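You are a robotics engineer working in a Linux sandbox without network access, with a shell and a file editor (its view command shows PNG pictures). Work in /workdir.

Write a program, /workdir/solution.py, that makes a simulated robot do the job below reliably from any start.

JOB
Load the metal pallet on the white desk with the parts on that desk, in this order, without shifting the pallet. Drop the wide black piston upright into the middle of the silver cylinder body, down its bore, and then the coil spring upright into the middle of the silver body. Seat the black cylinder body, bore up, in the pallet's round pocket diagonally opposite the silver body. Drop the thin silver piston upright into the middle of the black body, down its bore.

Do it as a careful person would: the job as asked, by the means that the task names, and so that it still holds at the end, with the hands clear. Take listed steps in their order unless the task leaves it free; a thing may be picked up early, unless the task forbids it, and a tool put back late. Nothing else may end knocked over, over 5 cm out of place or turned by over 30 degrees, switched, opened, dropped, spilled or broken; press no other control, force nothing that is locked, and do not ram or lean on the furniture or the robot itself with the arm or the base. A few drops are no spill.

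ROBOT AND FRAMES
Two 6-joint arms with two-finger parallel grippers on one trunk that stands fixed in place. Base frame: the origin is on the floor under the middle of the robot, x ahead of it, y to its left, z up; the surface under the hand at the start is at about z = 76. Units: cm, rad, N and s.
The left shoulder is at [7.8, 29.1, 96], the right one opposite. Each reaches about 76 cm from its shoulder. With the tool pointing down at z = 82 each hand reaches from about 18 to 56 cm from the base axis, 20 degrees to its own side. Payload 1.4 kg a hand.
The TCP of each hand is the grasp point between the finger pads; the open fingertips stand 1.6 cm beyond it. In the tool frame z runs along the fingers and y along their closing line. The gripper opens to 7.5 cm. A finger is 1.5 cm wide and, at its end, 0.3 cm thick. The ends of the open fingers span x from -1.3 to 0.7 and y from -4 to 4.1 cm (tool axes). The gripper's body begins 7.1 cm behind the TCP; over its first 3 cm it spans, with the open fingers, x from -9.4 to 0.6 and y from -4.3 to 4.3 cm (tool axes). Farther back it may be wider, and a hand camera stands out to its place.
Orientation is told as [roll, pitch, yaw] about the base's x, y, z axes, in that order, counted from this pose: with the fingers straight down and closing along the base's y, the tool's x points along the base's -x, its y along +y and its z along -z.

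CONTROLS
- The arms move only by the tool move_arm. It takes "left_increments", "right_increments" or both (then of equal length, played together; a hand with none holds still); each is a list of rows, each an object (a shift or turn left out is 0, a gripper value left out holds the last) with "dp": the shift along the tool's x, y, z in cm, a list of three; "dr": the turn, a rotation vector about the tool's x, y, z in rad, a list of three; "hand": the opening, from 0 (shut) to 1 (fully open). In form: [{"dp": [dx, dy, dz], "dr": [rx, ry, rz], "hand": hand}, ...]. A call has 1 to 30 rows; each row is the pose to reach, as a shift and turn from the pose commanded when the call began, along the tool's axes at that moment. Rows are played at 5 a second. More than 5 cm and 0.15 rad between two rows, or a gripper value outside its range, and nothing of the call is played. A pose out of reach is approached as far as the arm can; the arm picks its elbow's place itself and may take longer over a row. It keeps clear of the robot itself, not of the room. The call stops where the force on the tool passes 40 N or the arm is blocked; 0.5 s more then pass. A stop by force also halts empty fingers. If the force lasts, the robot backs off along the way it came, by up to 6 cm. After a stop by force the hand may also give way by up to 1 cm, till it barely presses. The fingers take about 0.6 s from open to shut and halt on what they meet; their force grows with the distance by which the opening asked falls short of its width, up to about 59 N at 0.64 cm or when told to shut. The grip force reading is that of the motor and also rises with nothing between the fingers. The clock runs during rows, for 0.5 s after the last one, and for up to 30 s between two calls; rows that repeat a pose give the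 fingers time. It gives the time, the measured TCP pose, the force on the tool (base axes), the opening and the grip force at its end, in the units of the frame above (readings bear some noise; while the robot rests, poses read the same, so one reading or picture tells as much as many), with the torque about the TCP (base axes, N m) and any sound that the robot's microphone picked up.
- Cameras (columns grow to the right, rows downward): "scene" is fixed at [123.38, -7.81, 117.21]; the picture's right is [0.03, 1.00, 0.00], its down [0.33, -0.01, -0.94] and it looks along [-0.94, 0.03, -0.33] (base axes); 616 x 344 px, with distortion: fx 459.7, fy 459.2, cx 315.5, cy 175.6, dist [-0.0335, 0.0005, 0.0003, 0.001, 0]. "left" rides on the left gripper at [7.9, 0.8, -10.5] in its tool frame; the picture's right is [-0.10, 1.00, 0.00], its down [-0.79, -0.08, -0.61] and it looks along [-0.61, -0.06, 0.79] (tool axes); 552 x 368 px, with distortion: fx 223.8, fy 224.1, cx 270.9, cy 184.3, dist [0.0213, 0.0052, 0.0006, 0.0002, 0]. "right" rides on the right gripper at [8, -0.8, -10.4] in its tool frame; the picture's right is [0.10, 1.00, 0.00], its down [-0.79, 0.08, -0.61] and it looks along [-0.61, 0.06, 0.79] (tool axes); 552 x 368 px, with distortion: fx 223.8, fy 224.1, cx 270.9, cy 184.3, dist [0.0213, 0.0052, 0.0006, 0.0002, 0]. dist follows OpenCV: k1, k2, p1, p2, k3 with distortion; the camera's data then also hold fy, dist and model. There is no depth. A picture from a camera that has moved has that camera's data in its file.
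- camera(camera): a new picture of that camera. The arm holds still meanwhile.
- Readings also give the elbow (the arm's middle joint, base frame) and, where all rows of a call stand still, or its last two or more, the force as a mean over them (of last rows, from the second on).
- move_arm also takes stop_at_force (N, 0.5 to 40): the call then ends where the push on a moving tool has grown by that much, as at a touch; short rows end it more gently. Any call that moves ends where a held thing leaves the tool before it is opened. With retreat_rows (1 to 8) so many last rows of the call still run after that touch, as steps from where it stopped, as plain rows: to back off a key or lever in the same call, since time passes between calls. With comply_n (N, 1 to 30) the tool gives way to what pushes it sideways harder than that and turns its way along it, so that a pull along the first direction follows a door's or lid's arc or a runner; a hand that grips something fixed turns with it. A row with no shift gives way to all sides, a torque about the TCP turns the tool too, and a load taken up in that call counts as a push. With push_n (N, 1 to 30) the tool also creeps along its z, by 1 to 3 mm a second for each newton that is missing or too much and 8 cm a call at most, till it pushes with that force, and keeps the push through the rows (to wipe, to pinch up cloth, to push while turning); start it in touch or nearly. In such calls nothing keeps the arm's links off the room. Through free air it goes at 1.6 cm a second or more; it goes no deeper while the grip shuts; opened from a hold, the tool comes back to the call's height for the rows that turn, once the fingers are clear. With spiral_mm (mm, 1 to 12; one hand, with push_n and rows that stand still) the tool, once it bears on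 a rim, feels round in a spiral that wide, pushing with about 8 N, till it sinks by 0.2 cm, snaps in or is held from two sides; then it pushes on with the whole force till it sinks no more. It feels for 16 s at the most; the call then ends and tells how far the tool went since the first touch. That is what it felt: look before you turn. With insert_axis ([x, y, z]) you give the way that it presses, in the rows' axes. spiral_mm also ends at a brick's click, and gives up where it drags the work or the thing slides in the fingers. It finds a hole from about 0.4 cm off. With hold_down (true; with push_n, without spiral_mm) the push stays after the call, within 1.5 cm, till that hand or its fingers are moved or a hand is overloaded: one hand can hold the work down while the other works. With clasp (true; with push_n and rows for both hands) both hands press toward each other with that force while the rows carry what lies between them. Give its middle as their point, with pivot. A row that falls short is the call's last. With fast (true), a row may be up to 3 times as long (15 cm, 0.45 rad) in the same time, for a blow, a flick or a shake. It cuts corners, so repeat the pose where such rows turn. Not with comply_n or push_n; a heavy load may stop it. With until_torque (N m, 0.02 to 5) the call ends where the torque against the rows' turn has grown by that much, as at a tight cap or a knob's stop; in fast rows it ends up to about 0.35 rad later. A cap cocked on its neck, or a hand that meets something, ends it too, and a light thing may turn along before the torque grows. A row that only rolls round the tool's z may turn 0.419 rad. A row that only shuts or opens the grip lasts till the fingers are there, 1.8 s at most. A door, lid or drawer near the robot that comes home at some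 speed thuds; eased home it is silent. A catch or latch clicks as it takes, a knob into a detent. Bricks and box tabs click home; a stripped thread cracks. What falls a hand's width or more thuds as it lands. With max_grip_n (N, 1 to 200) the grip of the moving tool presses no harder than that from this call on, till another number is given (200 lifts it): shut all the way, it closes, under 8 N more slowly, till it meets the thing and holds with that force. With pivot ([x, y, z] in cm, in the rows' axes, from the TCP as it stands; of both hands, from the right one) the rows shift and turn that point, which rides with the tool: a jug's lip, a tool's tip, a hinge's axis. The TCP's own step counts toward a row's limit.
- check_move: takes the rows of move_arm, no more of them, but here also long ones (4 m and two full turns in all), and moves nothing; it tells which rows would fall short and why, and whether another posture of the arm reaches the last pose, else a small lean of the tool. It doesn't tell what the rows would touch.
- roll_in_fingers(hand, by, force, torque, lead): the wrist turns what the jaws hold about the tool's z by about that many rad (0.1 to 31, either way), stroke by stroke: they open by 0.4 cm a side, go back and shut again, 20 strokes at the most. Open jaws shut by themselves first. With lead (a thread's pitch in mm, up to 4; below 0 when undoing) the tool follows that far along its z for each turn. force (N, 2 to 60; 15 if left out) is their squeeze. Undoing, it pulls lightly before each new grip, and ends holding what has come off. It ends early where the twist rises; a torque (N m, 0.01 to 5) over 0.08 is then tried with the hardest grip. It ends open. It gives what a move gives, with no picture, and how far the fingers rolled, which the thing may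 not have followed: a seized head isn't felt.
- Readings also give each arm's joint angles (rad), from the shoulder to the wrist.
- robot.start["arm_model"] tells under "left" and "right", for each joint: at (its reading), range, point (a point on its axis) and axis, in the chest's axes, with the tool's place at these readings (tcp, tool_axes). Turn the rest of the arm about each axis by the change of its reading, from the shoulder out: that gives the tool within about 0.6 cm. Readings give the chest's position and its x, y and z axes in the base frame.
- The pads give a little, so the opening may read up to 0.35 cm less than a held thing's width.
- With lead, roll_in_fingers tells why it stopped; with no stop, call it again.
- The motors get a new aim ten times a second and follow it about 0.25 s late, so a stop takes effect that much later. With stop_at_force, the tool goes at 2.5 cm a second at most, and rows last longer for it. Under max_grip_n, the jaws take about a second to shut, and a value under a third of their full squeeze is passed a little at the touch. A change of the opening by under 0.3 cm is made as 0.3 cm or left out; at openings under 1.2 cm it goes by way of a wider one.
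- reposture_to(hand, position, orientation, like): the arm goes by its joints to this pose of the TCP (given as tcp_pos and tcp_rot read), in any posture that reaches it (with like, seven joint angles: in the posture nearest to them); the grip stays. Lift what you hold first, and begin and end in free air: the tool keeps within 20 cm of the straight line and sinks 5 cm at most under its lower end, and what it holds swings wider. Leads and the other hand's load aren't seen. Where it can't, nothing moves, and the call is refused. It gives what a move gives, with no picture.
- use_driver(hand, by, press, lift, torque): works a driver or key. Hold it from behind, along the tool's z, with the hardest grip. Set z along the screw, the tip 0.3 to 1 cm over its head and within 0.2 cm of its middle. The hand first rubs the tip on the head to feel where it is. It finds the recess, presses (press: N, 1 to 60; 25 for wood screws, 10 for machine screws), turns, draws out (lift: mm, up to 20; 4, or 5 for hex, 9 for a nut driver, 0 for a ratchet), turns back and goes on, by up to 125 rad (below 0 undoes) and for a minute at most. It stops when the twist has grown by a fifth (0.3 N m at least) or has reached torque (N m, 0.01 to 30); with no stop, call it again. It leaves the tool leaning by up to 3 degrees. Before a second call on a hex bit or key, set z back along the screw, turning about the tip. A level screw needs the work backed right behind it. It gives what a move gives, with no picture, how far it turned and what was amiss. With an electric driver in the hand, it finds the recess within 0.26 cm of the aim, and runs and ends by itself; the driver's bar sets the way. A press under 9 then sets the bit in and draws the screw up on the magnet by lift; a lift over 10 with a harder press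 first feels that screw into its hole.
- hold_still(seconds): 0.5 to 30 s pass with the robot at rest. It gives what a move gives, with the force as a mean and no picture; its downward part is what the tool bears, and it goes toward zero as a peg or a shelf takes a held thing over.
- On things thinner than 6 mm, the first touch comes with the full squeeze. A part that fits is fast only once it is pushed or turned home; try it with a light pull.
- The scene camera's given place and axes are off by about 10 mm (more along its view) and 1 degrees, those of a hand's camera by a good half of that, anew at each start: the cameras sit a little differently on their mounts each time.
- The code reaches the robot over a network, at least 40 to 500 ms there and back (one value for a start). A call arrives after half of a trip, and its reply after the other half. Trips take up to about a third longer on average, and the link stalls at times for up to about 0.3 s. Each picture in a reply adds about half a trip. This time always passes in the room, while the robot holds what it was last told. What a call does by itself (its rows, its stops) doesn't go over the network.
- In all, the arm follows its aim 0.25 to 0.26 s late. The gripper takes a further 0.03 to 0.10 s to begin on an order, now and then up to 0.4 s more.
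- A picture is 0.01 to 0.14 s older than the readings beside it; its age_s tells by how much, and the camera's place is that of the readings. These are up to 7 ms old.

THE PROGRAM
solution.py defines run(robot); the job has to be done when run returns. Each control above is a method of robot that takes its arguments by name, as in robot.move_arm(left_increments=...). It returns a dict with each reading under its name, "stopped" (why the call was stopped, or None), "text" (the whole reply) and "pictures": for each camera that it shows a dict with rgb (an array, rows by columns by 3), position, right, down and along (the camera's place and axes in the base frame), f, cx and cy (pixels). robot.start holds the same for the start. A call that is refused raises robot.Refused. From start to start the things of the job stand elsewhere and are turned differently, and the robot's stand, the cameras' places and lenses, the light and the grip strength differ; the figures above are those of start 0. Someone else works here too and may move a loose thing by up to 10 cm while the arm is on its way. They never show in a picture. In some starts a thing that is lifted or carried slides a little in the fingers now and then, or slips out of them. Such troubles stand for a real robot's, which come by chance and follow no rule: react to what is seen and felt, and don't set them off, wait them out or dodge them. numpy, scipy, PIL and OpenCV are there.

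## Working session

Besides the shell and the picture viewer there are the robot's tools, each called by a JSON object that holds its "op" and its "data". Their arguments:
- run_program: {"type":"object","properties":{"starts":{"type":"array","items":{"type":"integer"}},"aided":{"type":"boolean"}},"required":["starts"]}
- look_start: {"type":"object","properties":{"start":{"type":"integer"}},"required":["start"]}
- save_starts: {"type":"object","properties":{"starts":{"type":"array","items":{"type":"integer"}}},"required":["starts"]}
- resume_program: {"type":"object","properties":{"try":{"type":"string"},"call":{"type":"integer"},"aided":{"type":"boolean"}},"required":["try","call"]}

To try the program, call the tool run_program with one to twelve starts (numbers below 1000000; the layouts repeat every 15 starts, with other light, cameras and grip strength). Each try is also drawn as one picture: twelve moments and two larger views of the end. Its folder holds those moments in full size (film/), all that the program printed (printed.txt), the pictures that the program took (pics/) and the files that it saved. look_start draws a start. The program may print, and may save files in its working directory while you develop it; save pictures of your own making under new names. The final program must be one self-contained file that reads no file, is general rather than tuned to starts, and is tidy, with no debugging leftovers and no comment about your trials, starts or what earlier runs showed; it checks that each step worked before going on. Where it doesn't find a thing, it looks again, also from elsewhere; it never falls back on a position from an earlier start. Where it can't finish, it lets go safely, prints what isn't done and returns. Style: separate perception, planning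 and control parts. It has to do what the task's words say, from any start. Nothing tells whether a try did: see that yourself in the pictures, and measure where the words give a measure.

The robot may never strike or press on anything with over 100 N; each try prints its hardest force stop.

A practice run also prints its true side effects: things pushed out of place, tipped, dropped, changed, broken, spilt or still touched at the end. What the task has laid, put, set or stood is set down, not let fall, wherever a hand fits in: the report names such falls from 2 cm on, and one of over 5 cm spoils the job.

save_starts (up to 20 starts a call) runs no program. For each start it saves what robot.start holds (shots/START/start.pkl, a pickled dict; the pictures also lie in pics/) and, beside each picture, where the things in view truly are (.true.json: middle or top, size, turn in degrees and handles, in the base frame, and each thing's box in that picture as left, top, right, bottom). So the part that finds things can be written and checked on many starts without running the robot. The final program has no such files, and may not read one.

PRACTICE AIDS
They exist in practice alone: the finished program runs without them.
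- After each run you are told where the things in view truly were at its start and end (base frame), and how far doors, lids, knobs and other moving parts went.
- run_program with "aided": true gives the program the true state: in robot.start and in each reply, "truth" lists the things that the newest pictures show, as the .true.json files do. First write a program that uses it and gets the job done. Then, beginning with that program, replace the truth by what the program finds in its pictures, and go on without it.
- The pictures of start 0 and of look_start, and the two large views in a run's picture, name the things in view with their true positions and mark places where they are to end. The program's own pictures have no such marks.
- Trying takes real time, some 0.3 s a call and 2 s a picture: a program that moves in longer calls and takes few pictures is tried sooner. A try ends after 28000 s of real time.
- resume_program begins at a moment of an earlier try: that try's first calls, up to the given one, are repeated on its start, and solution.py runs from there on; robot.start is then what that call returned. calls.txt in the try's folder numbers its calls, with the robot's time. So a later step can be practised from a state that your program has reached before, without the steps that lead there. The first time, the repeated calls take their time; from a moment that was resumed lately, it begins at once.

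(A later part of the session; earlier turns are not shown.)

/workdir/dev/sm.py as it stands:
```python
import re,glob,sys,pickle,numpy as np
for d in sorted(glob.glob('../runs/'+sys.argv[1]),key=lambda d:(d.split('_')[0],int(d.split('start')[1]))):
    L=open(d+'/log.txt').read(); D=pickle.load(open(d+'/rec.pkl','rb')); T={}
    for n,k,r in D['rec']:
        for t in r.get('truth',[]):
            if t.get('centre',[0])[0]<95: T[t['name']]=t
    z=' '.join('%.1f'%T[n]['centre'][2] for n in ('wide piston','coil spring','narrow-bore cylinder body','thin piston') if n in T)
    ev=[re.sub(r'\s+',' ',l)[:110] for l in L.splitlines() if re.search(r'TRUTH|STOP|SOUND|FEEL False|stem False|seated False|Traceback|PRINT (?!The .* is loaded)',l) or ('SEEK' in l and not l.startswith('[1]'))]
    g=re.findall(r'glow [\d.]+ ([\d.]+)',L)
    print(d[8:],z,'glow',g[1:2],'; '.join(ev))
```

{"op": "run_program", "data": {"starts": [36,37,38,39,40,41,42,43], "aided": true}}

```text
start 36: the program ran to its end; ended at 329 s after 187 calls; force stops 0; side effects: none; picture: runs/029_start36/film.png
truly, at the start (base frame, cm): wide piston middle [47.7, -11.9, 77.0], turned 0.0 degrees; wide-bore cylinder body middle [67.6, -23.4, 80.7], turned 135.0 degrees; coil spring middle [49.5, -8.9, 76.7], turned 132.0 degrees; narrow-bore cylinder body middle [62.9, -5.4, 77.1], turned -28.0 degrees; pallet 04 front right pocket top [71.1, -10.6, 79.4], turned 135.0 degrees; thin piston middle [58.8, 3.7, 77.0], turned 60.0 degrees; laptop middle [41.2, -42.3, 77.2], turned -139.0 degrees; network plug middle [55.0, -27.3, 77.4], turned -139.0 degrees; enter key middle [37.1, -49.8, 78.5], slid to -0.0 (shut 0.0, open 0.2); laptop lid middle [52.9, -55.8, 91.0], turned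 to 112.0 degrees (shut 0.0, open 130.0); workpiece pallet middle [69.4, -17.0, 78.0], turned 135.0 degrees
truly, at the end (base frame, cm): wide piston middle [67.5, -23.4, 80.8], turned -15.0 degrees; wide-bore cylinder body middle [67.6, -23.4, 80.7], turned 135.0 degrees; narrow-bore cylinder body middle [71.0, -10.7, 80.6], turned -38.0 degrees; pallet 04 front right pocket top [71.1, -10.6, 79.4], turned 135.0 degrees; thin piston middle [71.0, -10.7, 80.8], turned 38.0 degrees; laptop middle [41.2, -42.3, 77.2], turned -139.0 degrees; network plug middle [55.0, -27.3, 77.4], turned -139.0 degrees; enter key middle [37.1, -49.8, 78.5], slid to -0.0 (shut 0.0, open 0.2); laptop lid middle [52.9, -55.8, 91.0], turned to 112.0 degrees (shut 0.0, open 130.0); workpiece pallet middle [69.3, -17.0, 78.0], turned 135.0 degrees
truly, parts that move: enter key slides from 0 (shut) to 2 (open) mm: -0 at the start, -0 to -0 on the way, -0 at the end; laptop lid turns from 0 (shut) to 130 (open) degrees: 112 at the start, 112 to 112 on the way, 112 at the end

start 37: the program ran to its end; ended at 316 s after 196 calls; force stops 0; side effects: none; picture: runs/029_start37/film.png
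truly, at the start (base frame, cm): wide piston middle [43.0, 2.1, 77.0], turned 40.0 degrees; wide-bore cylinder body middle [56.4, -11.2, 80.7], turned 135.0 degrees; coil spring middle [45.6, -8.7, 76.7], turned 126.0 degrees; narrow-bore cylinder body middle [58.6, 14.8, 77.1], turned -115.0 degrees; pallet 04 front right pocket top [59.9, 1.6, 79.4], turned 135.0 degrees; thin piston middle [49.0, 6.2, 77.0], turned -23.0 degrees; laptop middle [44.7, -38.7, 77.2], turned -139.0 degrees; workpiece pallet middle [58.1, -4.8, 78.0], turned 135.0 degrees; network plug middle [58.6, -23.8, 77.4], turned -139.0 degrees; enter key middle [40.6, -46.3, 78.5], slid to -0.0 (shut 0.0, open 0.2)
truly, at the end (base frame, cm): wide piston middle [56.4, -11.2, 80.8], turned 11.0 degrees; wide-bore cylinder body middle [56.4, -11.2, 80.7], turned 136.0 degrees; coil spring middle [56.5, -11.2, 80.9], turned 117.0 degrees; narrow-bore cylinder body middle [59.9, 1.6, 80.6], turned -127.0 degrees; pallet 04 front right pocket top [59.8, 1.6, 79.4], turned 135.0 degrees; thin piston middle [60.0, 1.5, 80.8], turned -28.0 degrees; laptop middle [44.7, -38.7, 77.2], turned -139.0 degrees; enter key middle [40.6, -46.3, 78.5], slid to -0.0 (shut 0.0, open 0.2); network plug middle [58.6, -23.8, 77.4], turned -139.0 degrees; laptop lid middle [56.5, -52.3, 91.0], turned to 112.0 degrees (shut 0.0, open 130.0); workpiece pallet middle [58.1, -4.8, 78.0], turned 135.0 degrees
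truly, parts that move: enter key slides from 0 (shut) to 2 (open) mm: -0 at the start, -0 to -0 on the way, -0 at the end; laptop lid turns from 0 (shut) to 130 (open) degrees: 112 at the start, 112 to 112 on the way, 112 at the end
Trying again: the wide black piston isn't where it was.

start 38: the program ran to its end; ended at 319 s after 187 calls; force stops 0; side effects: none; picture: runs/029_start38/film.png
truly, at the start (base frame, cm): wide piston middle [47.0, 0.5, 77.0], turned 24.0 degrees; wide-bore cylinder body middle [51.2, -16.4, 80.7], turned 135.0 degrees; coil spring middle [41.3, -9.6, 76.7], turned 58.0 degrees; narrow-bore cylinder body middle [60.5, 12.2, 77.1], turned -106.0 degrees; pallet 04 front right pocket top [54.7, -3.6, 79.4], turned 135.0 degrees; thin piston middle [49.4, 9.5, 77.0], turned 64.0 degrees; workpiece pallet middle [53.0, -10.0, 78.0], turned 135.0 degrees; network plug middle [55.0, -27.3, 77.4], turned -139.0 degrees; laptop middle [41.2, -42.3, 77.2], turned -139.0 degrees; enter key middle [37.1, -49.8, 78.5], slid to -0.0 (shut 0.0, open 0.2)
truly, at the end (base frame, cm): wide piston middle [51.3, -16.4, 80.8], turned 7.0 degrees; wide-bore cylinder body middle [51.4, -16.4, 80.7], turned 136.0 degrees; coil spring middle [51.4, -16.4, 80.9], turned 55.0 degrees; narrow-bore cylinder body middle [54.8, -3.6, 80.6], turned -120.0 degrees; pallet 04 front right pocket top [54.7, -3.5, 79.4], turned 135.0 degrees; thin piston middle [54.7, -3.6, 80.8], turned 56.0 degrees; laptop middle [41.2, -42.3, 77.2], turned -139.0 degrees; network plug middle [55.0, -27.3, 77.4], turned -139.0 degrees; enter key middle [37.1, -49.8, 78.5], slid to -0.0 (shut 0.0, open 0.2); workpiece pallet middle [53.0,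 -10.0, 78.0], turned 135.0 degrees; laptop lid middle [52.9, -55.8, 91.0], turned to 112.0 degrees (shut 0.0, open 130.0)
truly, parts that move: enter key slides from 0 (shut) to 2 (open) mm: -0 at the start, -0 to -0 on the way, -0 at the end; laptop lid turns from 0 (shut) to 130 (open) degrees: 112 at the start, 112 to 112 on the way, 112 at the end

start 39: the program ran to its end; ended at 344 s after 188 calls; force stops 0; side effects: none; picture: runs/029_start39/film.png
truly, at the start (base frame, cm): wide piston middle [47.0, -9.5, 77.0], turned 102.0 degrees; wide-bore cylinder body middle [61.5, -10.2, 80.7], turned 135.0 degrees; coil spring middle [53.6, 5.8, 76.7], turned -68.0 degrees; narrow-bore cylinder body middle [61.7, 18.5, 77.1], turned -41.0 degrees; pallet 04 front right pocket top [64.9, 2.6, 79.4], turned 135.0 degrees; thin piston middle [44.1, 2.9, 77.0], turned -51.0 degrees; laptop middle [44.7, -38.7, 77.2], turned -139.0 degrees; network plug middle [58.6, -23.8, 77.4], turned -139.0 degrees; enter key middle [40.6, -46.3, 78.5], slid to -0.0 (shut 0.0, open 0.2); workpiece pallet middle [63.2, -3.8, 78.0], turned 135.0 degrees
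truly, at the end (base frame, cm): wide piston middle [61.4, -10.3, 80.8], turned 102.0 degrees; wide-bore cylinder body middle [61.5, -10.2, 80.7], turned 135.0 degrees; coil spring middle [61.3, -10.4, 80.9], turned -88.0 degrees; narrow-bore cylinder body middle [65.2, 2.4, 80.6], turned -57.0 degrees; pallet 04 front right pocket top [65.1, 2.5, 79.4], turned 134.0 degrees; thin piston middle [65.1, 2.4, 80.8], turned -38.0 degrees; laptop middle [44.7, -38.7, 77.2], turned -139.0 degrees; enter key middle [40.6, -46.3, 78.5], slid to -0.0 (shut 0.0, open 0.2); network plug middle [58.6, -23.8, 77.4], turned -139.0 degrees; laptop lid middle [56.5, -52.3, 91.0], turned to 112.0 degrees (shut 0.0, open 130.0); workpiece pallet middle [63.3, -3.9, 78.0], turned 134.0 degrees
truly, parts that move: enter key slides from 0 (shut) to 2 (open) mm: -0 at the start, -0 to -0 on the way, -0 at the end; laptop lid turns from 0 (shut) to 130 (open) degrees: 112 at the start, 112 to 112 on the way, 112 at the end

start 40: the program ran to its end; ended at 324 s after 196 calls; force stops 0; side effects: none; picture: runs/029_start40/film.png
truly, at the start (base frame, cm): wide piston middle [55.3, 12.9, 77.0], turned 56.0 degrees; wide-bore cylinder body middle [56.0, -4.7, 80.7], turned 135.0 degrees; coil spring middle [46.7, -4.9, 76.7], turned -177.0 degrees; narrow-bore cylinder body middle [60.7, 17.0, 77.1], turned -174.0 degrees; pallet 04 front right pocket top [59.4, 8.1, 79.4], turned 135.0 degrees; thin piston middle [48.3, 8.6, 77.0], turned -97.0 degrees; laptop middle [44.7, -38.7, 77.2], turned -139.0 degrees; network plug middle [58.6, -23.8, 77.4], turned -139.0 degrees; workpiece pallet middle [57.7, 1.7, 78.0], turned 135.0 degrees; enter key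 middle [40.6, -46.3, 78.5], slid to -0.0 (shut 0.0, open 0.2)
truly, at the end (base frame, cm): wide piston middle [56.0, -4.7, 80.8], turned 41.0 degrees; wide-bore cylinder body middle [56.0, -4.7, 80.7], turned 139.0 degrees; coil spring middle [56.0, -4.7, 80.9], turned 177.0 degrees; narrow-bore cylinder body middle [59.8, 7.9, 80.6], turned 173.0 degrees; pallet 04 front right pocket top [59.7, 8.0, 79.4], turned 134.0 degrees; thin piston middle [59.7, 8.0, 80.8], turned -84.0 degrees; laptop middle [44.7, -38.7, 77.2], turned -139.0 degrees; enter key middle [40.6, -46.3, 78.5], slid to -0.0 (shut 0.0, open 0.2); network plug middle [58.6, -23.8, 77.4], turned -139.0 degrees; laptop lid middle [56.5, -52.3, 91.0], turned to 112.0 degrees (shut 0.0, open 130.0); workpiece pallet middle [57.9, 1.6, 78.0], turned 134.0 degrees
truly, parts that move: enter key slides from 0 (shut) to 2 (open) mm: -0 at the start, -0 to -0 on the way, -0 at the end; laptop lid turns from 0 (shut) to 130 (open) degrees: 112 at the start, 112 to 112 on the way, 112 at the end

start 41: the program ran to its end; ended at 362 s after 186 calls; force stops 0; side effects: none; picture: runs/029_start41/film.png
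truly, at the start (base frame, cm): wide piston middle [44.8, -1.3, 77.0], turned 113.0 degrees; wide-bore cylinder body middle [63.0, -4.6, 80.7], turned 135.0 degrees; coil spring middle [51.0, -8.7, 76.7], turned 156.0 degrees; narrow-bore cylinder body middle [51.7, 12.7, 77.1], turned 43.0 degrees; pallet 04 front right pocket top [66.5, 8.2, 79.4], turned 135.0 degrees; thin piston middle [48.5, 6.6, 77.0], turned -47.0 degrees; laptop middle [44.7, -38.7, 77.2], turned -139.0 degrees; network plug middle [58.6, -23.8, 77.4], turned -139.0 degrees; enter key middle [40.6, -46.3, 78.5], slid to -0.0 (shut 0.0, open 0.2)
truly, at the end (base frame, cm): wide piston middle [62.9, -4.7, 80.8], turned 105.0 degrees; wide-bore cylinder body middle [63.0, -4.6, 80.7], turned 128.0 degrees; coil spring middle [62.9, -4.7, 80.9], turned 155.0 degrees; narrow-bore cylinder body middle [66.5, 8.2, 80.6], turned 41.0 degrees; pallet 04 front right pocket top [66.5, 8.2, 79.4], turned 135.0 degrees; thin piston middle [66.4, 8.2, 80.8], turned -38.0 degrees; laptop middle [44.7, -38.7, 77.2], turned -139.0 degrees; enter key middle [40.6, -46.3, 78.5], slid to -0.0 (shut 0.0, open 0.2); network plug middle [58.6, -23.8, 77.4], turned -139.0 degrees; laptop lid middle [56.5, -52.3, 91.0], turned to 112.0 degrees (shut 0.0, open 130.0)
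truly, parts that move: enter key slides from 0 (shut) to 2 (open) mm: -0 at the start, -0 to -0 on the way, -0 at the end; laptop lid turns from 0 (shut) to 130 (open) degrees: 112 at the start, 112 to 112 on the way, 112 at the end

start 42: the program ran to its end; ended at 387 s after 223 calls; force stops 0; side effects: none; picture: runs/029_start42/film.png
truly, at the start (base frame, cm): wide piston middle [46.2, -0.4, 77.0], turned 52.0 degrees; wide-bore cylinder body middle [60.6, -2.2, 80.7], turned 135.0 degrees; narrow-bore cylinder body middle [70.9, 16.6, 77.1], turned 50.0 degrees; pallet 04 front right pocket top [64.0, 10.6, 79.4], turned 135.0 degrees; thin piston middle [65.8, 21.5, 77.0], turned 160.0 degrees; laptop middle [48.2, -35.2, 77.2], turned -139.0 degrees; network plug middle [62.1, -20.2, 77.4], turned -139.0 degrees; enter key middle [44.2, -42.7, 78.5], slid to -0.0 (shut 0.0, open 0.2); workpiece pallet middle [62.3, 4.2, 78.0], turned 135.0 degrees
truly, at the end (base frame, cm): wide piston middle [60.5, -2.1, 80.8], turned 44.0 degrees; wide-bore cylinder body middle [60.5, -2.2, 80.7], turned 144.0 degrees; coil spring middle [60.4, -2.1, 80.9], turned -110.0 degrees; narrow-bore cylinder body middle [64.0, 10.6, 80.6], turned 42.0 degrees; pallet 04 front right pocket top [64.0, 10.6, 79.4], turned 135.0 degrees; thin piston middle [64.0, 10.6, 80.8], turned 135.0 degrees; laptop middle [48.2, -35.2, 77.2], turned -139.0 degrees; enter key middle [44.2, -42.7, 78.5], slid to -0.0 (shut 0.0, open 0.2); laptop lid middle [60.0, -48.8, 91.0], turned to 112.0 degrees (shut 0.0, open 130.0); network plug middle [62.1, -20.2, 77.4], turned -139.0 degrees; workpiece pallet middle [62.3, 4.2, 78.0], turned 135.0 degrees
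truly, parts that move: enter key slides from 0 (shut) to 2 (open) mm: -0 at the start, -0 to -0 on the way, -0 at the end; laptop lid turns from 0 (shut) to 130 (open) degrees: 112 at the start, 112 to 112 on the way, 112 at the end

start 43: the program ran to its end; ended at 589 s after 338 calls; force stops 0; side effects: piston silver tipped; picture: runs/029_start43/film.png
truly, at the start (base frame, cm): wide piston middle [39.3, -6.5, 77.0], turned -23.0 degrees; wide-bore cylinder body middle [51.4, -16.2, 80.7], turned 135.0 degrees; coil spring middle [44.3, -6.9, 76.7], turned 144.0 degrees; narrow-bore cylinder body middle [58.2, 9.7, 77.1], turned -69.0 degrees; pallet 04 front right pocket top [54.9, -3.4, 79.4], turned 135.0 degrees; thin piston middle [45.9, 2.3, 77.0], turned 158.0 degrees; workpiece pallet middle [53.2, -9.8, 78.0], turned 135.0 degrees; network plug middle [55.0, -27.3, 77.4], turned -139.0 degrees; laptop middle [41.2, -42.3, 77.2], turned -139.0 degrees; enter key middle [37.1, -49.8, 78.5], slid to -0.0 (shut 0.0, open 0.2)
truly, at the end (base frame, cm): wide piston middle [51.4, -16.0, 80.8], turned -34.0 degrees; wide-bore cylinder body middle [51.4, -16.1, 80.7], turned 134.0 degrees; coil spring middle [51.4, -16.1, 80.9], turned 167.0 degrees; narrow-bore cylinder body middle [48.0, -2.8, 78.0], turned -135.0 degrees; pallet 04 front right pocket top [54.9, -3.4, 79.4], turned 135.0 degrees; thin piston middle [53.3, -4.6, 80.5], turned 155.0 degrees; laptop middle [41.2, -42.3, 77.2], turned -139.0 degrees; network plug middle [55.0, -27.3, 77.4], turned -139.0 degrees; enter key middle [37.1, -49.8, 78.5], slid to -0.0 (shut 0.0, open 0.2); workpiece pallet middle [53.2, -9.8, 78.0], turned 135.0 degrees;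 laptop lid middle [52.9, -55.8, 91.0], turned to 112.0 degrees (shut 0.0, open 130.0)
truly, parts that move: enter key slides from 0 (shut) to 2 (open) mm: -0 at the start, -0 to -0 on the way, -0 at the end; laptop lid turns from 0 (shut) to 130 (open) degrees: 112 at the start, 112 to 112 on the way, 112 at the end
The thin silver piston isn't seen in its bore, but was felt in and lies nowhere else.
Trying again: no hand can take the black cylinder body to its place.
Trying again: no hand can take the black cylinder body to its place.
Trying again: no hand can take the black cylinder body to its place.
Trying again: no hand can take the black cylinder body to its place.
Trying again: no hand can take the black cylinder body to its place.
Trying again: no hand can take the black cylinder body to its place.
Stopping: the black cylinder body couldn't be loaded. Not loaded: black cylinder body.
```

```bash
cd /workdir/dev; python sm.py '029*'; grep -n "===== black" ../runs/029_start43/log.txt; awk '/===== black/{f=1} f' ../runs/029_start43/log.txt | head -220 | cut -c1-200
```

```text
029_start36 80.8 80.9 80.6 80.8 glow ['0.00'] [84] SEEK pallet right [ 69.78 -16.26]; [164] TRUTH thin piston [71.0, -10.8, 80.9] -> [71.1, -10.8, 81.9] tilt 1; [165] TRUTH narrow-bore cylinder body [71.0, -10.7, 80.6] -> [69.7, -11.0, 81.2] tilt 0; [165] TRUTH thin piston [71.1, -10.8, 81.9] -> [69.6, -10.9, 82.9] tilt 1; [167] TRUTH thin piston [69.6, -10.9, 82.9] -> [69.5, -10.8, 82.3] tilt 2; [174] TRUTH narrow-bore cylinder body [69.8, -10.7, 81.2] -> [71.0, -10.6, 81.0] tilt 14; [174] TRUTH thin piston [69.8, -10.6, 82.3] -> [70.9, -10.5, 81.4] tilt 0; [179] TRUTH narrow-bore cylinder body [71.1, -10.6, 81.0] -> [71.0, -10.6, 80.6] tilt 0; [179] TRUTH thin piston [71.0, -10.5, 81.2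] -> [71.0, -10.6, 80.8] tilt 0
029_start37 80.8 80.9 80.6 80.8 glow ['0.04'] [23] TRUTH wide piston [43.0, 2.1, 77.0] -> [41.3, -6.4, 77.0] tilt 0; [24] PRINT Trying again: the wide black piston isn't where it was.
029_start38 80.8 80.9 80.6 80.8 glow ['0.03'] [171] TRUTH thin piston [54.6, -3.6, 80.8] -> [55.0, -3.4, 80.9] tilt 8
029_start39 80.8 80.9 80.6 80.8 glow ['0.00'] [154] TRUTH narrow-bore cylinder body [64.9, 2.5, 80.6] -> [64.8, 2.7, 81.0] tilt 13; [174] TRUTH thin piston [64.8, 2.6, 80.8] -> [65.2, 2.4, 80.8] tilt 0
029_start40 80.8 80.9 80.6 80.8 glow ['0.00'] [183] TRUTH narrow-bore cylinder body [59.4, 8.1, 80.6] -> [59.8, 7.9, 80.6] tilt 0; [183] TRUTH thin piston [59.3, 8.1, 80.8] -> [59.7, 8.0, 80.8] tilt 0
029_start41 80.8 80.9 80.6 80.8 glow ['0.00'] 
029_start42 80.8 80.9 80.6 80.8 glow ['0.00'] [174] TRUTH thin piston [63.9, 10.6, 80.8] -> [63.7, 10.7, 81.0] tilt 16; [175] TRUTH thin piston [63.7, 10.7, 81.0] -> [63.9, 10.6, 80.8] tilt 0; [190] TRUTH narrow-bore cylinder body [64.0, 10.6, 80.6] -> [64.0, 10.6, 81.0] tilt 0; [190] TRUTH thin piston [64.0, 10.5, 80.8] -> [64.0, 10.5, 81.3] tilt 0; [191] TRUTH narrow-bore cylinder body [64.0, 10.6, 81.0] -> [63.9, 10.6, 83.8] tilt 0; [191] TRUTH thin piston [64.0, 10.5, 81.3] -> [63.9, 10.6, 84.0] tilt 0; [192] TRUTH narrow-bore cylinder body [63.9, 10.6, 83.8] -> [57.1, 12.3, 91.0] tilt 12; [192] TRUTH thin piston [63.9, 10.6, 84.0] -> [57.1, 12.2, 91.2] tilt 12; [193] stem False; [194] TRUTH narrow-bore cylinder body [57.0, 12.3, 91.1] -> [64.0, 10.5, 82.3] tilt 1; [194] TRUTH thin piston [57.1, 12.2, 91.3] -> [64.0, 10.4, 82.6] tilt 1; [195] TRUTH narrow-bore cylinder body [64.0, 10.5, 82.3] -> [64.0, 10.7, 80.6] tilt 0; [195] TRUTH thin piston [64.0, 10.4, 82.6] -> [64.1, 10.6, 80.8] tilt 0
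029_start43 80.8 80.9 78.0 80.5 glow ['0.00'] [181] TRUTH narrow-bore cylinder body [54.9, -3.4, 80.6] -> [54.9, -3.4, 81.3] tilt 2; [181] TRUTH thin piston [55.0, -3.3, 80.8] -> [54.9, -3.4, 81.5] tilt 2; [182] TRUTH narrow-bore cylinder body [54.9, -3.4, 81.3] -> [54.8, -3.4, 84.2] tilt 2; [182] TRUTH thin piston [54.9, -3.4, 81.5] -> [54.9, -3.4, 84.4] tilt 2; [183] TRUTH narrow-bore cylinder body [54.8, -3.4, 84.2] -> [48.0, -2.8, 78.0] tilt 90; [183] TRUTH thin piston [54.9, -3.4, 84.4] -> [45.0, 7.0, 77.0] tilt 0; [184] stem False; [207] stem False; [233] stem False; [259] stem False; [282] stem False; [317] PRINT The thin silver piston isn't seen in its bore, but was felt in and lies nowhere else.; [319] seated False; [322] PRINT Trying again: no hand can take the black cylinder body to its place.; [325] PRINT Trying again: no hand can take the black cylinder body to its place.; [328] PRINT Trying again: no hand can take the black cylinder body to its place.; [331] PRINT Trying again: no hand can take the black cylinder body to its place.; [334] PRINT Trying again: no hand can take the black cylinder body to its place.; [337] PRINT Trying again: no hand can take the black cylinder body to its place.; [337] PRINT Stopping: the black cylinder body couldn't be loaded. Not loaded: black cylinder body.
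183:[101] ===== black cylinder body
487:[319] ===== black cylinder body
[101] ===== black cylinder body
[102]    go n 6 z 88.95
[103] r black cylin q 0.81 sup 120 inn [ 0.1  0.  -0.2  0.8 -0.4] err [ 0.4 -0.3 -0.4] tilt 0/0
[103] r thin silver q 0.00 sup 0 inn [0. 0. 0. 0. 0.] err [ 0.2  0.1 -0.2] tilt 0/1
[104] s black cylin q 0.80 sup 121 inn [-0.3 -0.2 -0.2 -0.6  1.1] err [ 0.4 -0.3 -0.4] tilt 0/0
[104] s thin silver q 0.86 sup 64 inn [ 0.  -0.  -0.  -0.6  0. ] err [ 0.2  0.1 -0.2] tilt 0/1
[104] PLAN {'cost': 0.04, 'side': 'left', 'pitch': 0.75, 'pick_heading': -0.37, 'place_heading': -0.6, 'tilt': 0.05} 0.4s
[105]    go n 10 z 100.47
[106]    go n 14 z 84.29
[107] l black cylin q 0.75 sup 120 inn [ 0.9 -1.8 -1.2 -2.9  2.4] err [ 0.2 -0.5 -0.4] tilt 0/0
[108]    go n 4 z 81.15
[109] l black cylin q 0.74 sup 117 inn [ 0.7 -0.9 -0.5  0.5  3.4] err [ 0.3 -0.4 -0.4] tilt 0/0
[110]    go n 7 z 78.66 pad [-0.9 -0.2 19.7]
[111] l black cylin q 0.83 sup 110 inn [ 0.3 -0.1  0.2  2.8  1.4] err [ 0.3 -0.5 -0.3] tilt 0/0
[112]    go n 3 z 78.57 pad [-1.3 -1.4 18.7]
[112] width 0 -> 3.92 21.9
[113] l black cylin q 0.78 sup 93 inn [-0.1 -1.6  0.1  1.5  4. ] held [ 1.07 -0.01  2.47] ax [-0.69 -0.01 -0.72] err [ 0.3 -1.1 -0.2] tilt 0/0
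[114]    go n 4 z 80.15 foot [-16.6 132.  -24.2] w 3.92 err [ 1.2 -0.4 -0. ] tilt 0/0
[115] l black cylin q 0.76 sup 93 inn [ 0.  -0.  -0.  -0.9  2.2] held [ 1.08 -0.01  2.46] ax [-0.69 -0.01 -0.72] err [ 0.3 -0.4 -0.7] tilt 0/0
[116]    go n 14 z 85.73 foot [-4.8  1.4 31.2] w 3.89 err [ 0.3 -0.3  1.7] tilt 5/2
[117] l black cylin q 0.78 sup 94 inn [-0.7 -0.  -2.8  2.8 51.8] held [ 1.32 -0.04  2.61] ax [-0.72  0.01 -0.69] err [ 0.6 -0.2 -1.1] tilt 5/5
[118]    go n 5 z 83.43 foot [-6.3  0.3  5.8] w 3.89 err [ 0.8 -1.4  0.4] tilt 3/3
[119] l black cylin q 0.74 sup 94 inn [-0.1  0.  -0.   0.8  0.3] held [ 1.32 -0.04  2.61] ax [-0.72  0.01 -0.69] err [ 0.8 -1.2 -0.2] tilt 3/3
[120]    go n 8 z 82.78 foot [-4.7 -2.8 -0.7] w 3.89 err [ 0.4 -0.8 -1.1] tilt 3/3
[121]    go n 8 z 82.77 foot [-2.3 -1.5 -0.8] w 3.89 err [ 0.1 -1.1 -1.2] tilt 3/3
[122]    go n 8 z 82.27 foot [-0.7 -0.7 -5.8] w 3.89 err [-0.  -1.4 -1.3] tilt 3/3
[123]    go n 2 z 82.41 foot [ 0.1 -0.6 -4.4] w 3.89 err [ 0.6 -0.9  0.1] tilt 3/3
[123] FEEL True
[124]    go n 3 z 82.42 foot [-0.2 -0.4 -4.3] w 4.81 err [ 0.6 -1.5  1.3] tilt 0/3
[124] width 4.8 -> 4.81 0.1
[124] FOUND black cylinder body [54.93 -3.68 79.38]  err [ 0.3 -1.  -1. ] tilt 0/0
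[125]    go n 7 z 85.70
[126]    go n 2 z 87.03
[127]    go n 10 z 90.86
[128] FOUND black cylinder body [54.92 -3.67 79.38]  err [ 0.3 -1.  -1. ] tilt 0/0
[128] l black cylin q 0.78 sup 92 inn [-0.2 -0.2 -0.1  1.6 -2.5] err [ 0.5 -1.  -1. ] tilt 0/0
[128] seated True
[128] FOUND black cylinder body [54.93 -3.68 79.38]  err [ 0.3 -1.  -1. ] tilt 0/0
[128] PRINT The black cylinder body is loaded.
[128] ===== thin silver piston
[129]    go n 5 z 86.97
[130] l thin silver q 0.59 sup 58 inn [ 0.5  0.4  0.  -0.6 -0.3] err [ 0.3  0.2 -0.1] tilt 0/0
[131] s thin silver q 0.81 sup 64 inn [-0.  -0.   0.  -0.5  0.1] err [ 0.3  0.2 -0.1] tilt 0/1
[131] PLAN {'cost': 0.0, 'side': 'right', 'pitch': 0.68, 'pick_heading': 0.68, 'place_heading': 0.49, 'tilt': 0.1} 0.1s
[132]    go n 10 z 100.41
[133]    go n 14 z 84.72
[134] r thin silver q 0.78 sup 62 inn [-0.1  0.   0.   0.9  0. ] err [ 0.3  0.2 -0.1] tilt 0/0
[135]    go n 4 z 81.22
[136] r thin silver q 0.82 sup 63 inn [-0.   0.1  0.1  1.5  0.4] err [ 0.3  0.2 -0.1] tilt 0/0
[137]    go n 6 z 78.91 pad [-0.7  1.4 21.6]
[138] r thin silver q 0.83 sup 63 inn [ 0.4 -0.1 -0.   2.2 -0.8] err [ 0.4  0.2 -0.1] tilt 0/0
[139]    go n 2 z 78.71 pad [-1.3  0.3 19.6]
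[140]    go n 2 z 78.82 pad [ 0.2  0.4 20.7]
[141]    go n 3 z 78.84 pad [ 0.3  0.4 20.9]
[141] width 0 -> 0.61 51.4
[142] r thin silver q 0.77 sup 41 inn [  0.5   0.9   0.5  19.2 -12.9] held [1.17 0.01 2.6 ] ax [-0.62 -0.01 -0.79] err [ 0.7 -0.2 -0.8] tilt 0/1
[143]    go n 4 z 80.32 foot [-33.5 101.8 -40.1] w 0.61 err [ 1.3 -0.3 -0.5] tilt 0/1
[144] r thin silver q 0.84 sup 41 inn [ 0.2  0.2 -0.   5.2 -1.6] held [1.16 0.01 2.6 ] ax [-0.61 -0.01 -0.79] err [ 1.4 -0.2 -0.9] tilt 0/1
[145]    go n 13 z 86.43 foot [-4.5  3.  20.3] w 0.61 err [ 0.7  0.  -1.3] tilt 6/5
[146] r thin silver q 0.87 sup 41 inn [ 0.1  0.1 -0.   2.8 -3.1] held [1.15 0.01 2.61] ax [-0.61 -0.01 -0.79] err [ 1.   0.6 -1.1] tilt 6/5
[147]    go n 4 z 85.16 foot [-4.2  0.9  7.7] w 0.61 err [ 1.   0.3 -0.9] tilt 7/5
[148] r thin silver q 0.85 sup 9 inn [-0.1 -0.1  0.  -1.1 -2.1] held [1.15 0.01 2.6 ] ax [-0.61 -0.01 -0.79] err [ 0.9  0.1 -0.9] tilt 7/5
[149]    go n 8 z 84.37 foot [-4.6  1.  -0.3] w 0.61 err [ 1.7  0.1 -0.8] tilt 7/6
[150]    go n 8 z 84.37 foot [-3.9 -0.5 -0.3] w 0.61 err [ 1.1  0.2 -0.8] tilt 7/6
[151]    go n 8 z 84.35 foot [-0.8 -0.6 -0.5] w 0.61 err [ 1.8 -0.5 -1.1] tilt 7/6
[152]    go n 8 z 83.78 foot [-1.5 -0.7 -6.2] w 0.61 err [ 1.4 -0.8 -0.7] tilt 8/6
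[153]    go n 2 z 83.85 foot [-0.9 -0.3 -5.5] w 0.61 err [ 1.7 -0.2 -1.1] tilt 8/6
[153] FEEL True
[154]    go n 3 z 83.86 foot [-0.8 -0.3 -5.4] w 1.62 err [ 0.8 -1.2 13. ] tilt 0/6
[154] width 1.6 -> 1.62 0.1
[155]    go n 2 z 83.95
[156]    go n 3 z 83.94
[156] width 0 -> 0.0 29.6
[157]    go n 3 z 83.94
[157] width 1.6 -> 1.59 0.1
[158]    go n 7 z 87.40
[159]    go n 8 z 91.57
[160] glow 0.89 0.77
[160] stemq 0.98
[160] stem True
[161]    go n 11 z 85.50
[161]       tip [ 0.3  4.8 22.6] [([54.9, -3.3, 80.8], 0), ([54.8, -3.4, 80.6], 0), ([53.2, -9.8, 78.0], 0)]
[162]    go n 3 z 84.67
[162]       tip [17.5 -1.1 14.4] [([54.9, -3.3, 80.8], 0), ([54.8, -3.4, 80.6], 0), ([53.2, -9.8, 78.0], 0)]
[164]    go n 3 z 83.75
[164]       tip [18.6 -0.9  5.2] [([54.9, -3.3, 80.8], 0), ([54.8, -3.4, 80.6], 0), ([53.2, -9.8, 78.0], 0)]
[165]    go n 2 z 83.34 pad [19.7 -0.2 29.3]
[165]       tip [18.  -0.1  1. ] [([54.9, -3.4, 80.8], 0), ([54.9, -3.4, 80.6], 0), ([53.2, -9.8, 78.0], 0)]
[166]    go n 2 z 83.51
[166]       tip [19.5 -0.1  2.8] [([54.9, -3.3, 80.8], 0), ([54.8, -3.3, 80.6], 0), ([53.2, -9.8, 78.0], 0)]
[167]    go n 5 z 83.61 pad [ 4.4 -0.2 32. ]
[167]       tip [2.8 0.  3.7] [([54.8, -3.3, 80.8], 0), ([54.8, -3.3, 80.6], 0), ([53.2, -9.8, 78.0], 0)]
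[168]    go n 3 z 84.81
[168]       tip [ 2.4 -0.  15.8] [([54.8, -3.3, 80.8], 0), ([54.8, -3.3, 80.6], 0), ([53.2, -9.8, 78.0], 0)]
[169]    go n 3 z 84.92
[169]       tip [-17.3  -0.1  16.8] [([54.8, -3.3, 80.8], 0), ([54.8, -3.3, 80.6], 0), ([53.2, -9.8, 78.0], 0)]
[171]    go n 3 z 83.62
[171]       tip [-18.4  -1.3   3.9] [([54.8, -3.3, 80.8], 0), ([54.8, -3.3, 80.6], 0), ([53.2, -9.8, 78.0], 0)]
[172]    go n 2 z 83.44
[172]       tip [-17.9   0.1   2.1] [([54.8, -3.3, 80.8], 0), ([54.8, -3.3, 80.6], 0), ([53.2, -9.8, 78.0], 0)]
[173]    go n 5 z 83.51 pad [-1.   0.1 31. ]
[173]       tip [-2.8  0.3  2.8] [([55.0, -3.3, 80.8], 0), ([54.9, -3.3, 80.6], 0), ([53.2, -9.8, 78.0], 0)]
[174]    go n 3 z 84.65
[174]       tip [-5.6  0.4 14.1] [([55.0, -3.3, 80.8], 0), ([54.9, -3.3, 80.6], 0), ([53.2, -9.8, 78.0], 0)]
[175]    go n 2 z 85.23
[175]       tip [ 2.5 -0.5 20. ] [([55.0, -3.3, 80.8], 0), ([54.9, -3.3, 80.6], 0), ([53.2, -9.8, 78.0], 0)]
[177]    go n 4 z 83.81
[177]       tip [ 0.9 -0.   5.8] [([55.0, -3.3, 80.8], 0), ([54.9, -3.3, 80.6], 0), ([53.2, -9.8, 78.0], 0)]
[178]    go n 2 z 83.54 pad [ 2.4 -0.2 31.3]
[178]       tip [ 0.7 -0.   3.1] [([55.0, -3.3, 80.8], 0), ([54.9, -3.3, 80.6], 0), ([53.2, -9.8, 78.0], 0)]
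[179]    go n 3 z 83.28 pad [ 2.  -0.2 28.6]
[179]       tip [ 0.2 -0.   0.4] [([55.0, -3.3, 80.8], 0), ([54.9, -3.4, 80.6], 0), ([53.2, -9.8, 78.0], 0)]
[179] width 0.95 -> 2.38 16.2
[180]    go n 3 z 83.28 pad [ 2.  -0.2 28.6]
[180]       tip [ 0.2 -0.   0.4] [([55.0, -3.3, 80.8], 0), ([54.9, -3.4, 80.6], 0), ([53.2, -9.8, 78.0], 0)]
[180] width 3 -> 2.84 0.1
[181] TRUTH narrow-bore cylinder body [54.9, -3.4, 80.6] -> [54.9, -3.4, 81.3] tilt 2
[181] TRUTH thin piston [55.0, -3.3, 80.8] -> [54.9, -3.4, 81.5] tilt 2
[181]    go n 3 z 84.10
[181]       tip [-0.1  0.   8.6] [([54.9, -3.4, 81.5], 2), ([54.9, -3.4, 81.3], 2), ([53.2, -9.8, 78.0], 0)]
[182] TRUTH narrow-bore cylinder body [54.9, -3.4, 81.3] -> [54.8, -3.4, 84.2] tilt 2
[182] TRUTH thin piston [54.9, -3.4, 81.5] -> [54.9, -3.4, 84.4] tilt 2
[182]    go n 3 z 86.97
[183] TRUTH narrow-bore cylinder body [54.8, -3.4, 84.2] -> [48.0, -2.8, 78.0] tilt 90
[183] TRUTH thin piston [54.9, -3.4, 84.4] -> [45.0, 7.0, 77.0] tilt 0
[183]    go n 11 z 91.56
[184] glow 0.78 0.00
[184] stemq 0.28
[184] stem False
[185]    go n 11 z 85.47
[186]    go n 3 z 84.86
[188]    go n 3 z 83.73
[189]    go n 2 z 83.48
[190]    go n 5 z 83.64 pad [ 3.7 -0.9 32.3]
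[191]    go n 3 z 84.76
[192]    go n 3 z 84.94
[194]    go n 3 z 83.94
[195]    go n 3 z 83.40
[196]    go n 5 z 83.34 pad [-2.1 -0.4 29.1]
[197]    go n 3 z 84.55
[198]    go n 2 z 85.03
[200]    go n 4 z 83.82
[201]    go n 2 z 83.50 pad [ 1.3 -0.7 30.9]
[202]    go n 3 z 83.15 pad [-0.4 -0.1 27.3]
[202] width 0.95 -> 1.51 0.1
[203]    go n 3 z 83.18 pad [-0.4 -0.  27.7]
[203] width 3 -> 2.96 0.0
[204]    go n 3 z 84.26
[205]    go n 3 z 86.99
[206]    go n 11 z 91.41
[207] glow 0.78 0.00
[207] stemq 0.31
[207] stem False
[208]    go n 3 z 90.68
[210]    sight r thin silver 0.81[44.9  6.6 76. ] 0.39[74.1 13.8 76. ] 0.37[79.7  5.4 76. ]
[210]    sight s thin silver 0.82[45.   6.6 76. ] 0.36[ 56.2 -26.7  76. ] 0.31[65.1 -8.5 76. ]
[210] FOUND thin silver piston [45.    6.63 76.  ]  err [-0.2 -0.8 -0.4] tilt 0/0
[210] PLAN {'cost': 0.0, 'side': 'right', 'pitch': 0.68, 'pick_heading': 0.75, 'place_heading': 0.49, 'tilt': 0.1} 0.1s
[211]    go n 12 z 84.90
[212] r thin silver q 0.78 sup 62 inn [0.4 0.9 0.1 2.1 1.5] err [ 0.3  0.1 -0.4] tilt 0/0
[213]    go n 4 z 81.30
[214] r thin silver q 0.81 sup 63 inn [-0.2 -0.   0.3  2.1  0.8] err [ 0.3  0.  -0.3] tilt 0/0
[215]    go n 6 z 78.89 pad [-1.4  0.4 21.3]
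[216] r pallet q 0.35 sup 23 inn [ 0.4 -0.4 -2.4  0.2 -3.5]
[216] r thin silver q 0.82 sup 63 inn [ 0.1 -0.1  0.3  1.6  0.2] err [ 0.3 -0.  -0.2] tilt 0/0
[217]    go n 3 z 78.67 pad [-1.7  0.8 19.1]
[217] width 0 -> 0.64 48.3
[218] r pallet q 0.21 sup 23 inn [ 0.2 -0.2 -0.8 -0.1 -1.8]
[218] r thin silver q 0.79 sup 40 inn [ -0.4   0.7   0.   25.8 -14.7] held [0.99 0.01 2.61] ax [-0.61 -0.02 -0.79] err [ 0.9  0.5 -1.2] tilt 1/2
[219]    go n 4 z 80.21 foot [  1.5 144.7 -40.2] w 0.64 err [0.5 0.3 0.2] tilt 1/2
[220] r pallet q 0.44 sup 23 inn [ 0.2 -0.6  0.5 -0.4  1.1]
[220] r thin silver q 0.78 sup 39 inn [ 0.   0.1  0.1 -0.5 -2.3] held [0.99 0.01 2.61] ax [-0.61 -0.01 -0.79] err [0.5 0.3 0.2] tilt 1/2
[221]    go n 15 z 86.18 foot [-4.3  2.6 18.7] w 0.64 err [ 1.1 -0.4 -0.9] tilt 7/5
[222] r thin silver q 0.80 sup 33 inn [ 0.2  0.2 -0.1  2.9  3.6] held [0.98 0.01 2.62] ax [-0.61 -0.02 -0.79] err [ 1.3  0.1 -0.7] tilt 7/5
[223]    go n 4 z 85.02 foot [-4.2  0.1  7. ] w 0.64 err [ 1.5  0.5 -0.5] tilt 7/5
[224] r thin silver q 0.00 sup 0 inn [-0.5 -0.6  0.4 -6.   0.7] held [0.98 0.01 2.62] ax [-0.61 -0.02 -0.79] err [ 1.1  0.3 -0.9] tilt 7/5
[225]    go n 8 z 83.67 foot [-9.4  0.4 -6.7] w 0.64 err [ 1.1  0.3 -0.3] tilt 8/7
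[226]    go n 2 z 83.73 foot [-8.1  0.5 -6. ] w 0.64 err [ 1.1 -0.  -0.6] tilt 8/7
[226] FEEL True
[227]    go n 3 z 83.61 foot [-8.9  0.5 -7.2] w 1.62 err [ 9.5  8.6 14.1] tilt 74/7
[227] width 1.6 -> 1.62 0.0
[228]    go n 2 z 83.83
[229]    go n 3 z 84.05
[229] width 0 -> 0.0 27.5
[230]    go n 3 z 84.01
[230] width 1.6 -> 1.59 0.0
[231]    go n 7 z 87.45
[232]    go n 8 z 91.55
[233] glow 0.76 0.00
[233] stemq 0.25
[233] stem False
[234]    go n 11 z 85.50
[234]       tip [ 1.2  4.  22.6] [([53.3, -4.6, 80.5], 74), ([48.0, -2.8, 78.0], 90), ([53.2, -9.8, 78.0], 0)]
[235]    go n 3 z 84.87
[235]       tip [19.6  0.5 16.4] [([53.3, -4.6, 80.5], 74), ([48.0, -2.8, 78.0], 90), ([53.2, -9.8, 78.0], 0)]
[237]    go n 3 z 83.60
[237]       tip [17.9 -1.   3.7] [([53.3, -4.6, 80.5], 74), ([48.0, -2.8, 78.0], 90), ([53.2, -9.8, 78.0], 0)]
[238]    go n 2 z 83.58
[238]       tip [18.4 -0.8  3.5] [([53.3, -4.6, 80.5], 74), ([48.0, -2.8, 78.0], 90), ([53.2, -9.8, 78.0], 0)]
[239]    go n 5 z 83.79
[239]       tip [ 1.7 -0.6  5.6] [([53.3, -4.6, 80.5], 74), ([48.0, -2.8, 78.0], 90), ([53.2, -9.8, 78.0], 0)]
[240]    go n 3 z 85.14
[240]       tip [ 1.5 -0.7 19.2] [([53.3, -4.6, 80.5], 74), ([48.0, -2.8, 78.0], 90), ([53.2, -9.8, 78.0], 0)]
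[241]    go n 3 z 84.82
[241]       tip [-16.5  -0.5  16. ] [([53.3, -4.6, 80.5], 74), ([48.0, -2.8, 78.0], 90), ([53.2, -9.8, 78.0], 0)]
[243]    go n 3 z 84.08
[243]       tip [-16.9  -1.    8.6] [([53.3, -4.6, 80.5], 74), ([48.0, -2.8, 78.0], 90), ([53.2, -9.8, 78.0], 0)]
[244]    go n 3 z 83.26
[244]       tip [-19.4  -0.7   0.2] [([53.3, -4.6, 80.5], 74), ([48.0, -2.8, 78.0], 90), ([53.2, -9.8, 78.0], 0)]
[245]    go n 2 z 83.37
[245]       tip [-18.7  -0.    1.4] [([53.3, -4.6, 80.5], 74), ([48.0, -2.8, 78.0], 90), ([53.2, -9.8, 78.0], 0)]
[246]    go n 2 z 83.61
[246]       tip [-16.9  -0.    3.8] [([53.3, -4.6, 80.5], 74), ([48.0, -2.8, 78.0], 90), ([53.2, -9.8, 78.0], 0)]
[247]    go n 2 z 83.59
[247]       tip [-18.2   0.2   3.6] [([53.3, -4.6, 80.5], 74), ([48.0, -2.8, 78.0], 90), ([53.2, -9.8, 78.0], 0)]
[248]    go n 2 z 83.55
[248]       tip [-17.6   0.4   3.2] [([53.3, -4.6, 80.5], 74), ([48.0, -2.8, 78.0], 90), ([53.2, -9.8, 78.0], 0)]
[249]    go n 5 z 83.52 pad [-1.6  0.5 31.1]
[249]       tip [-3.3  0.6  2.9] [([53.3, -4.6, 80.5], 74), ([48.0, -2.8, 78.0], 90), ([53.2, -9.8, 78.0], 0)]
[250]    go n 3 z 84.57
```

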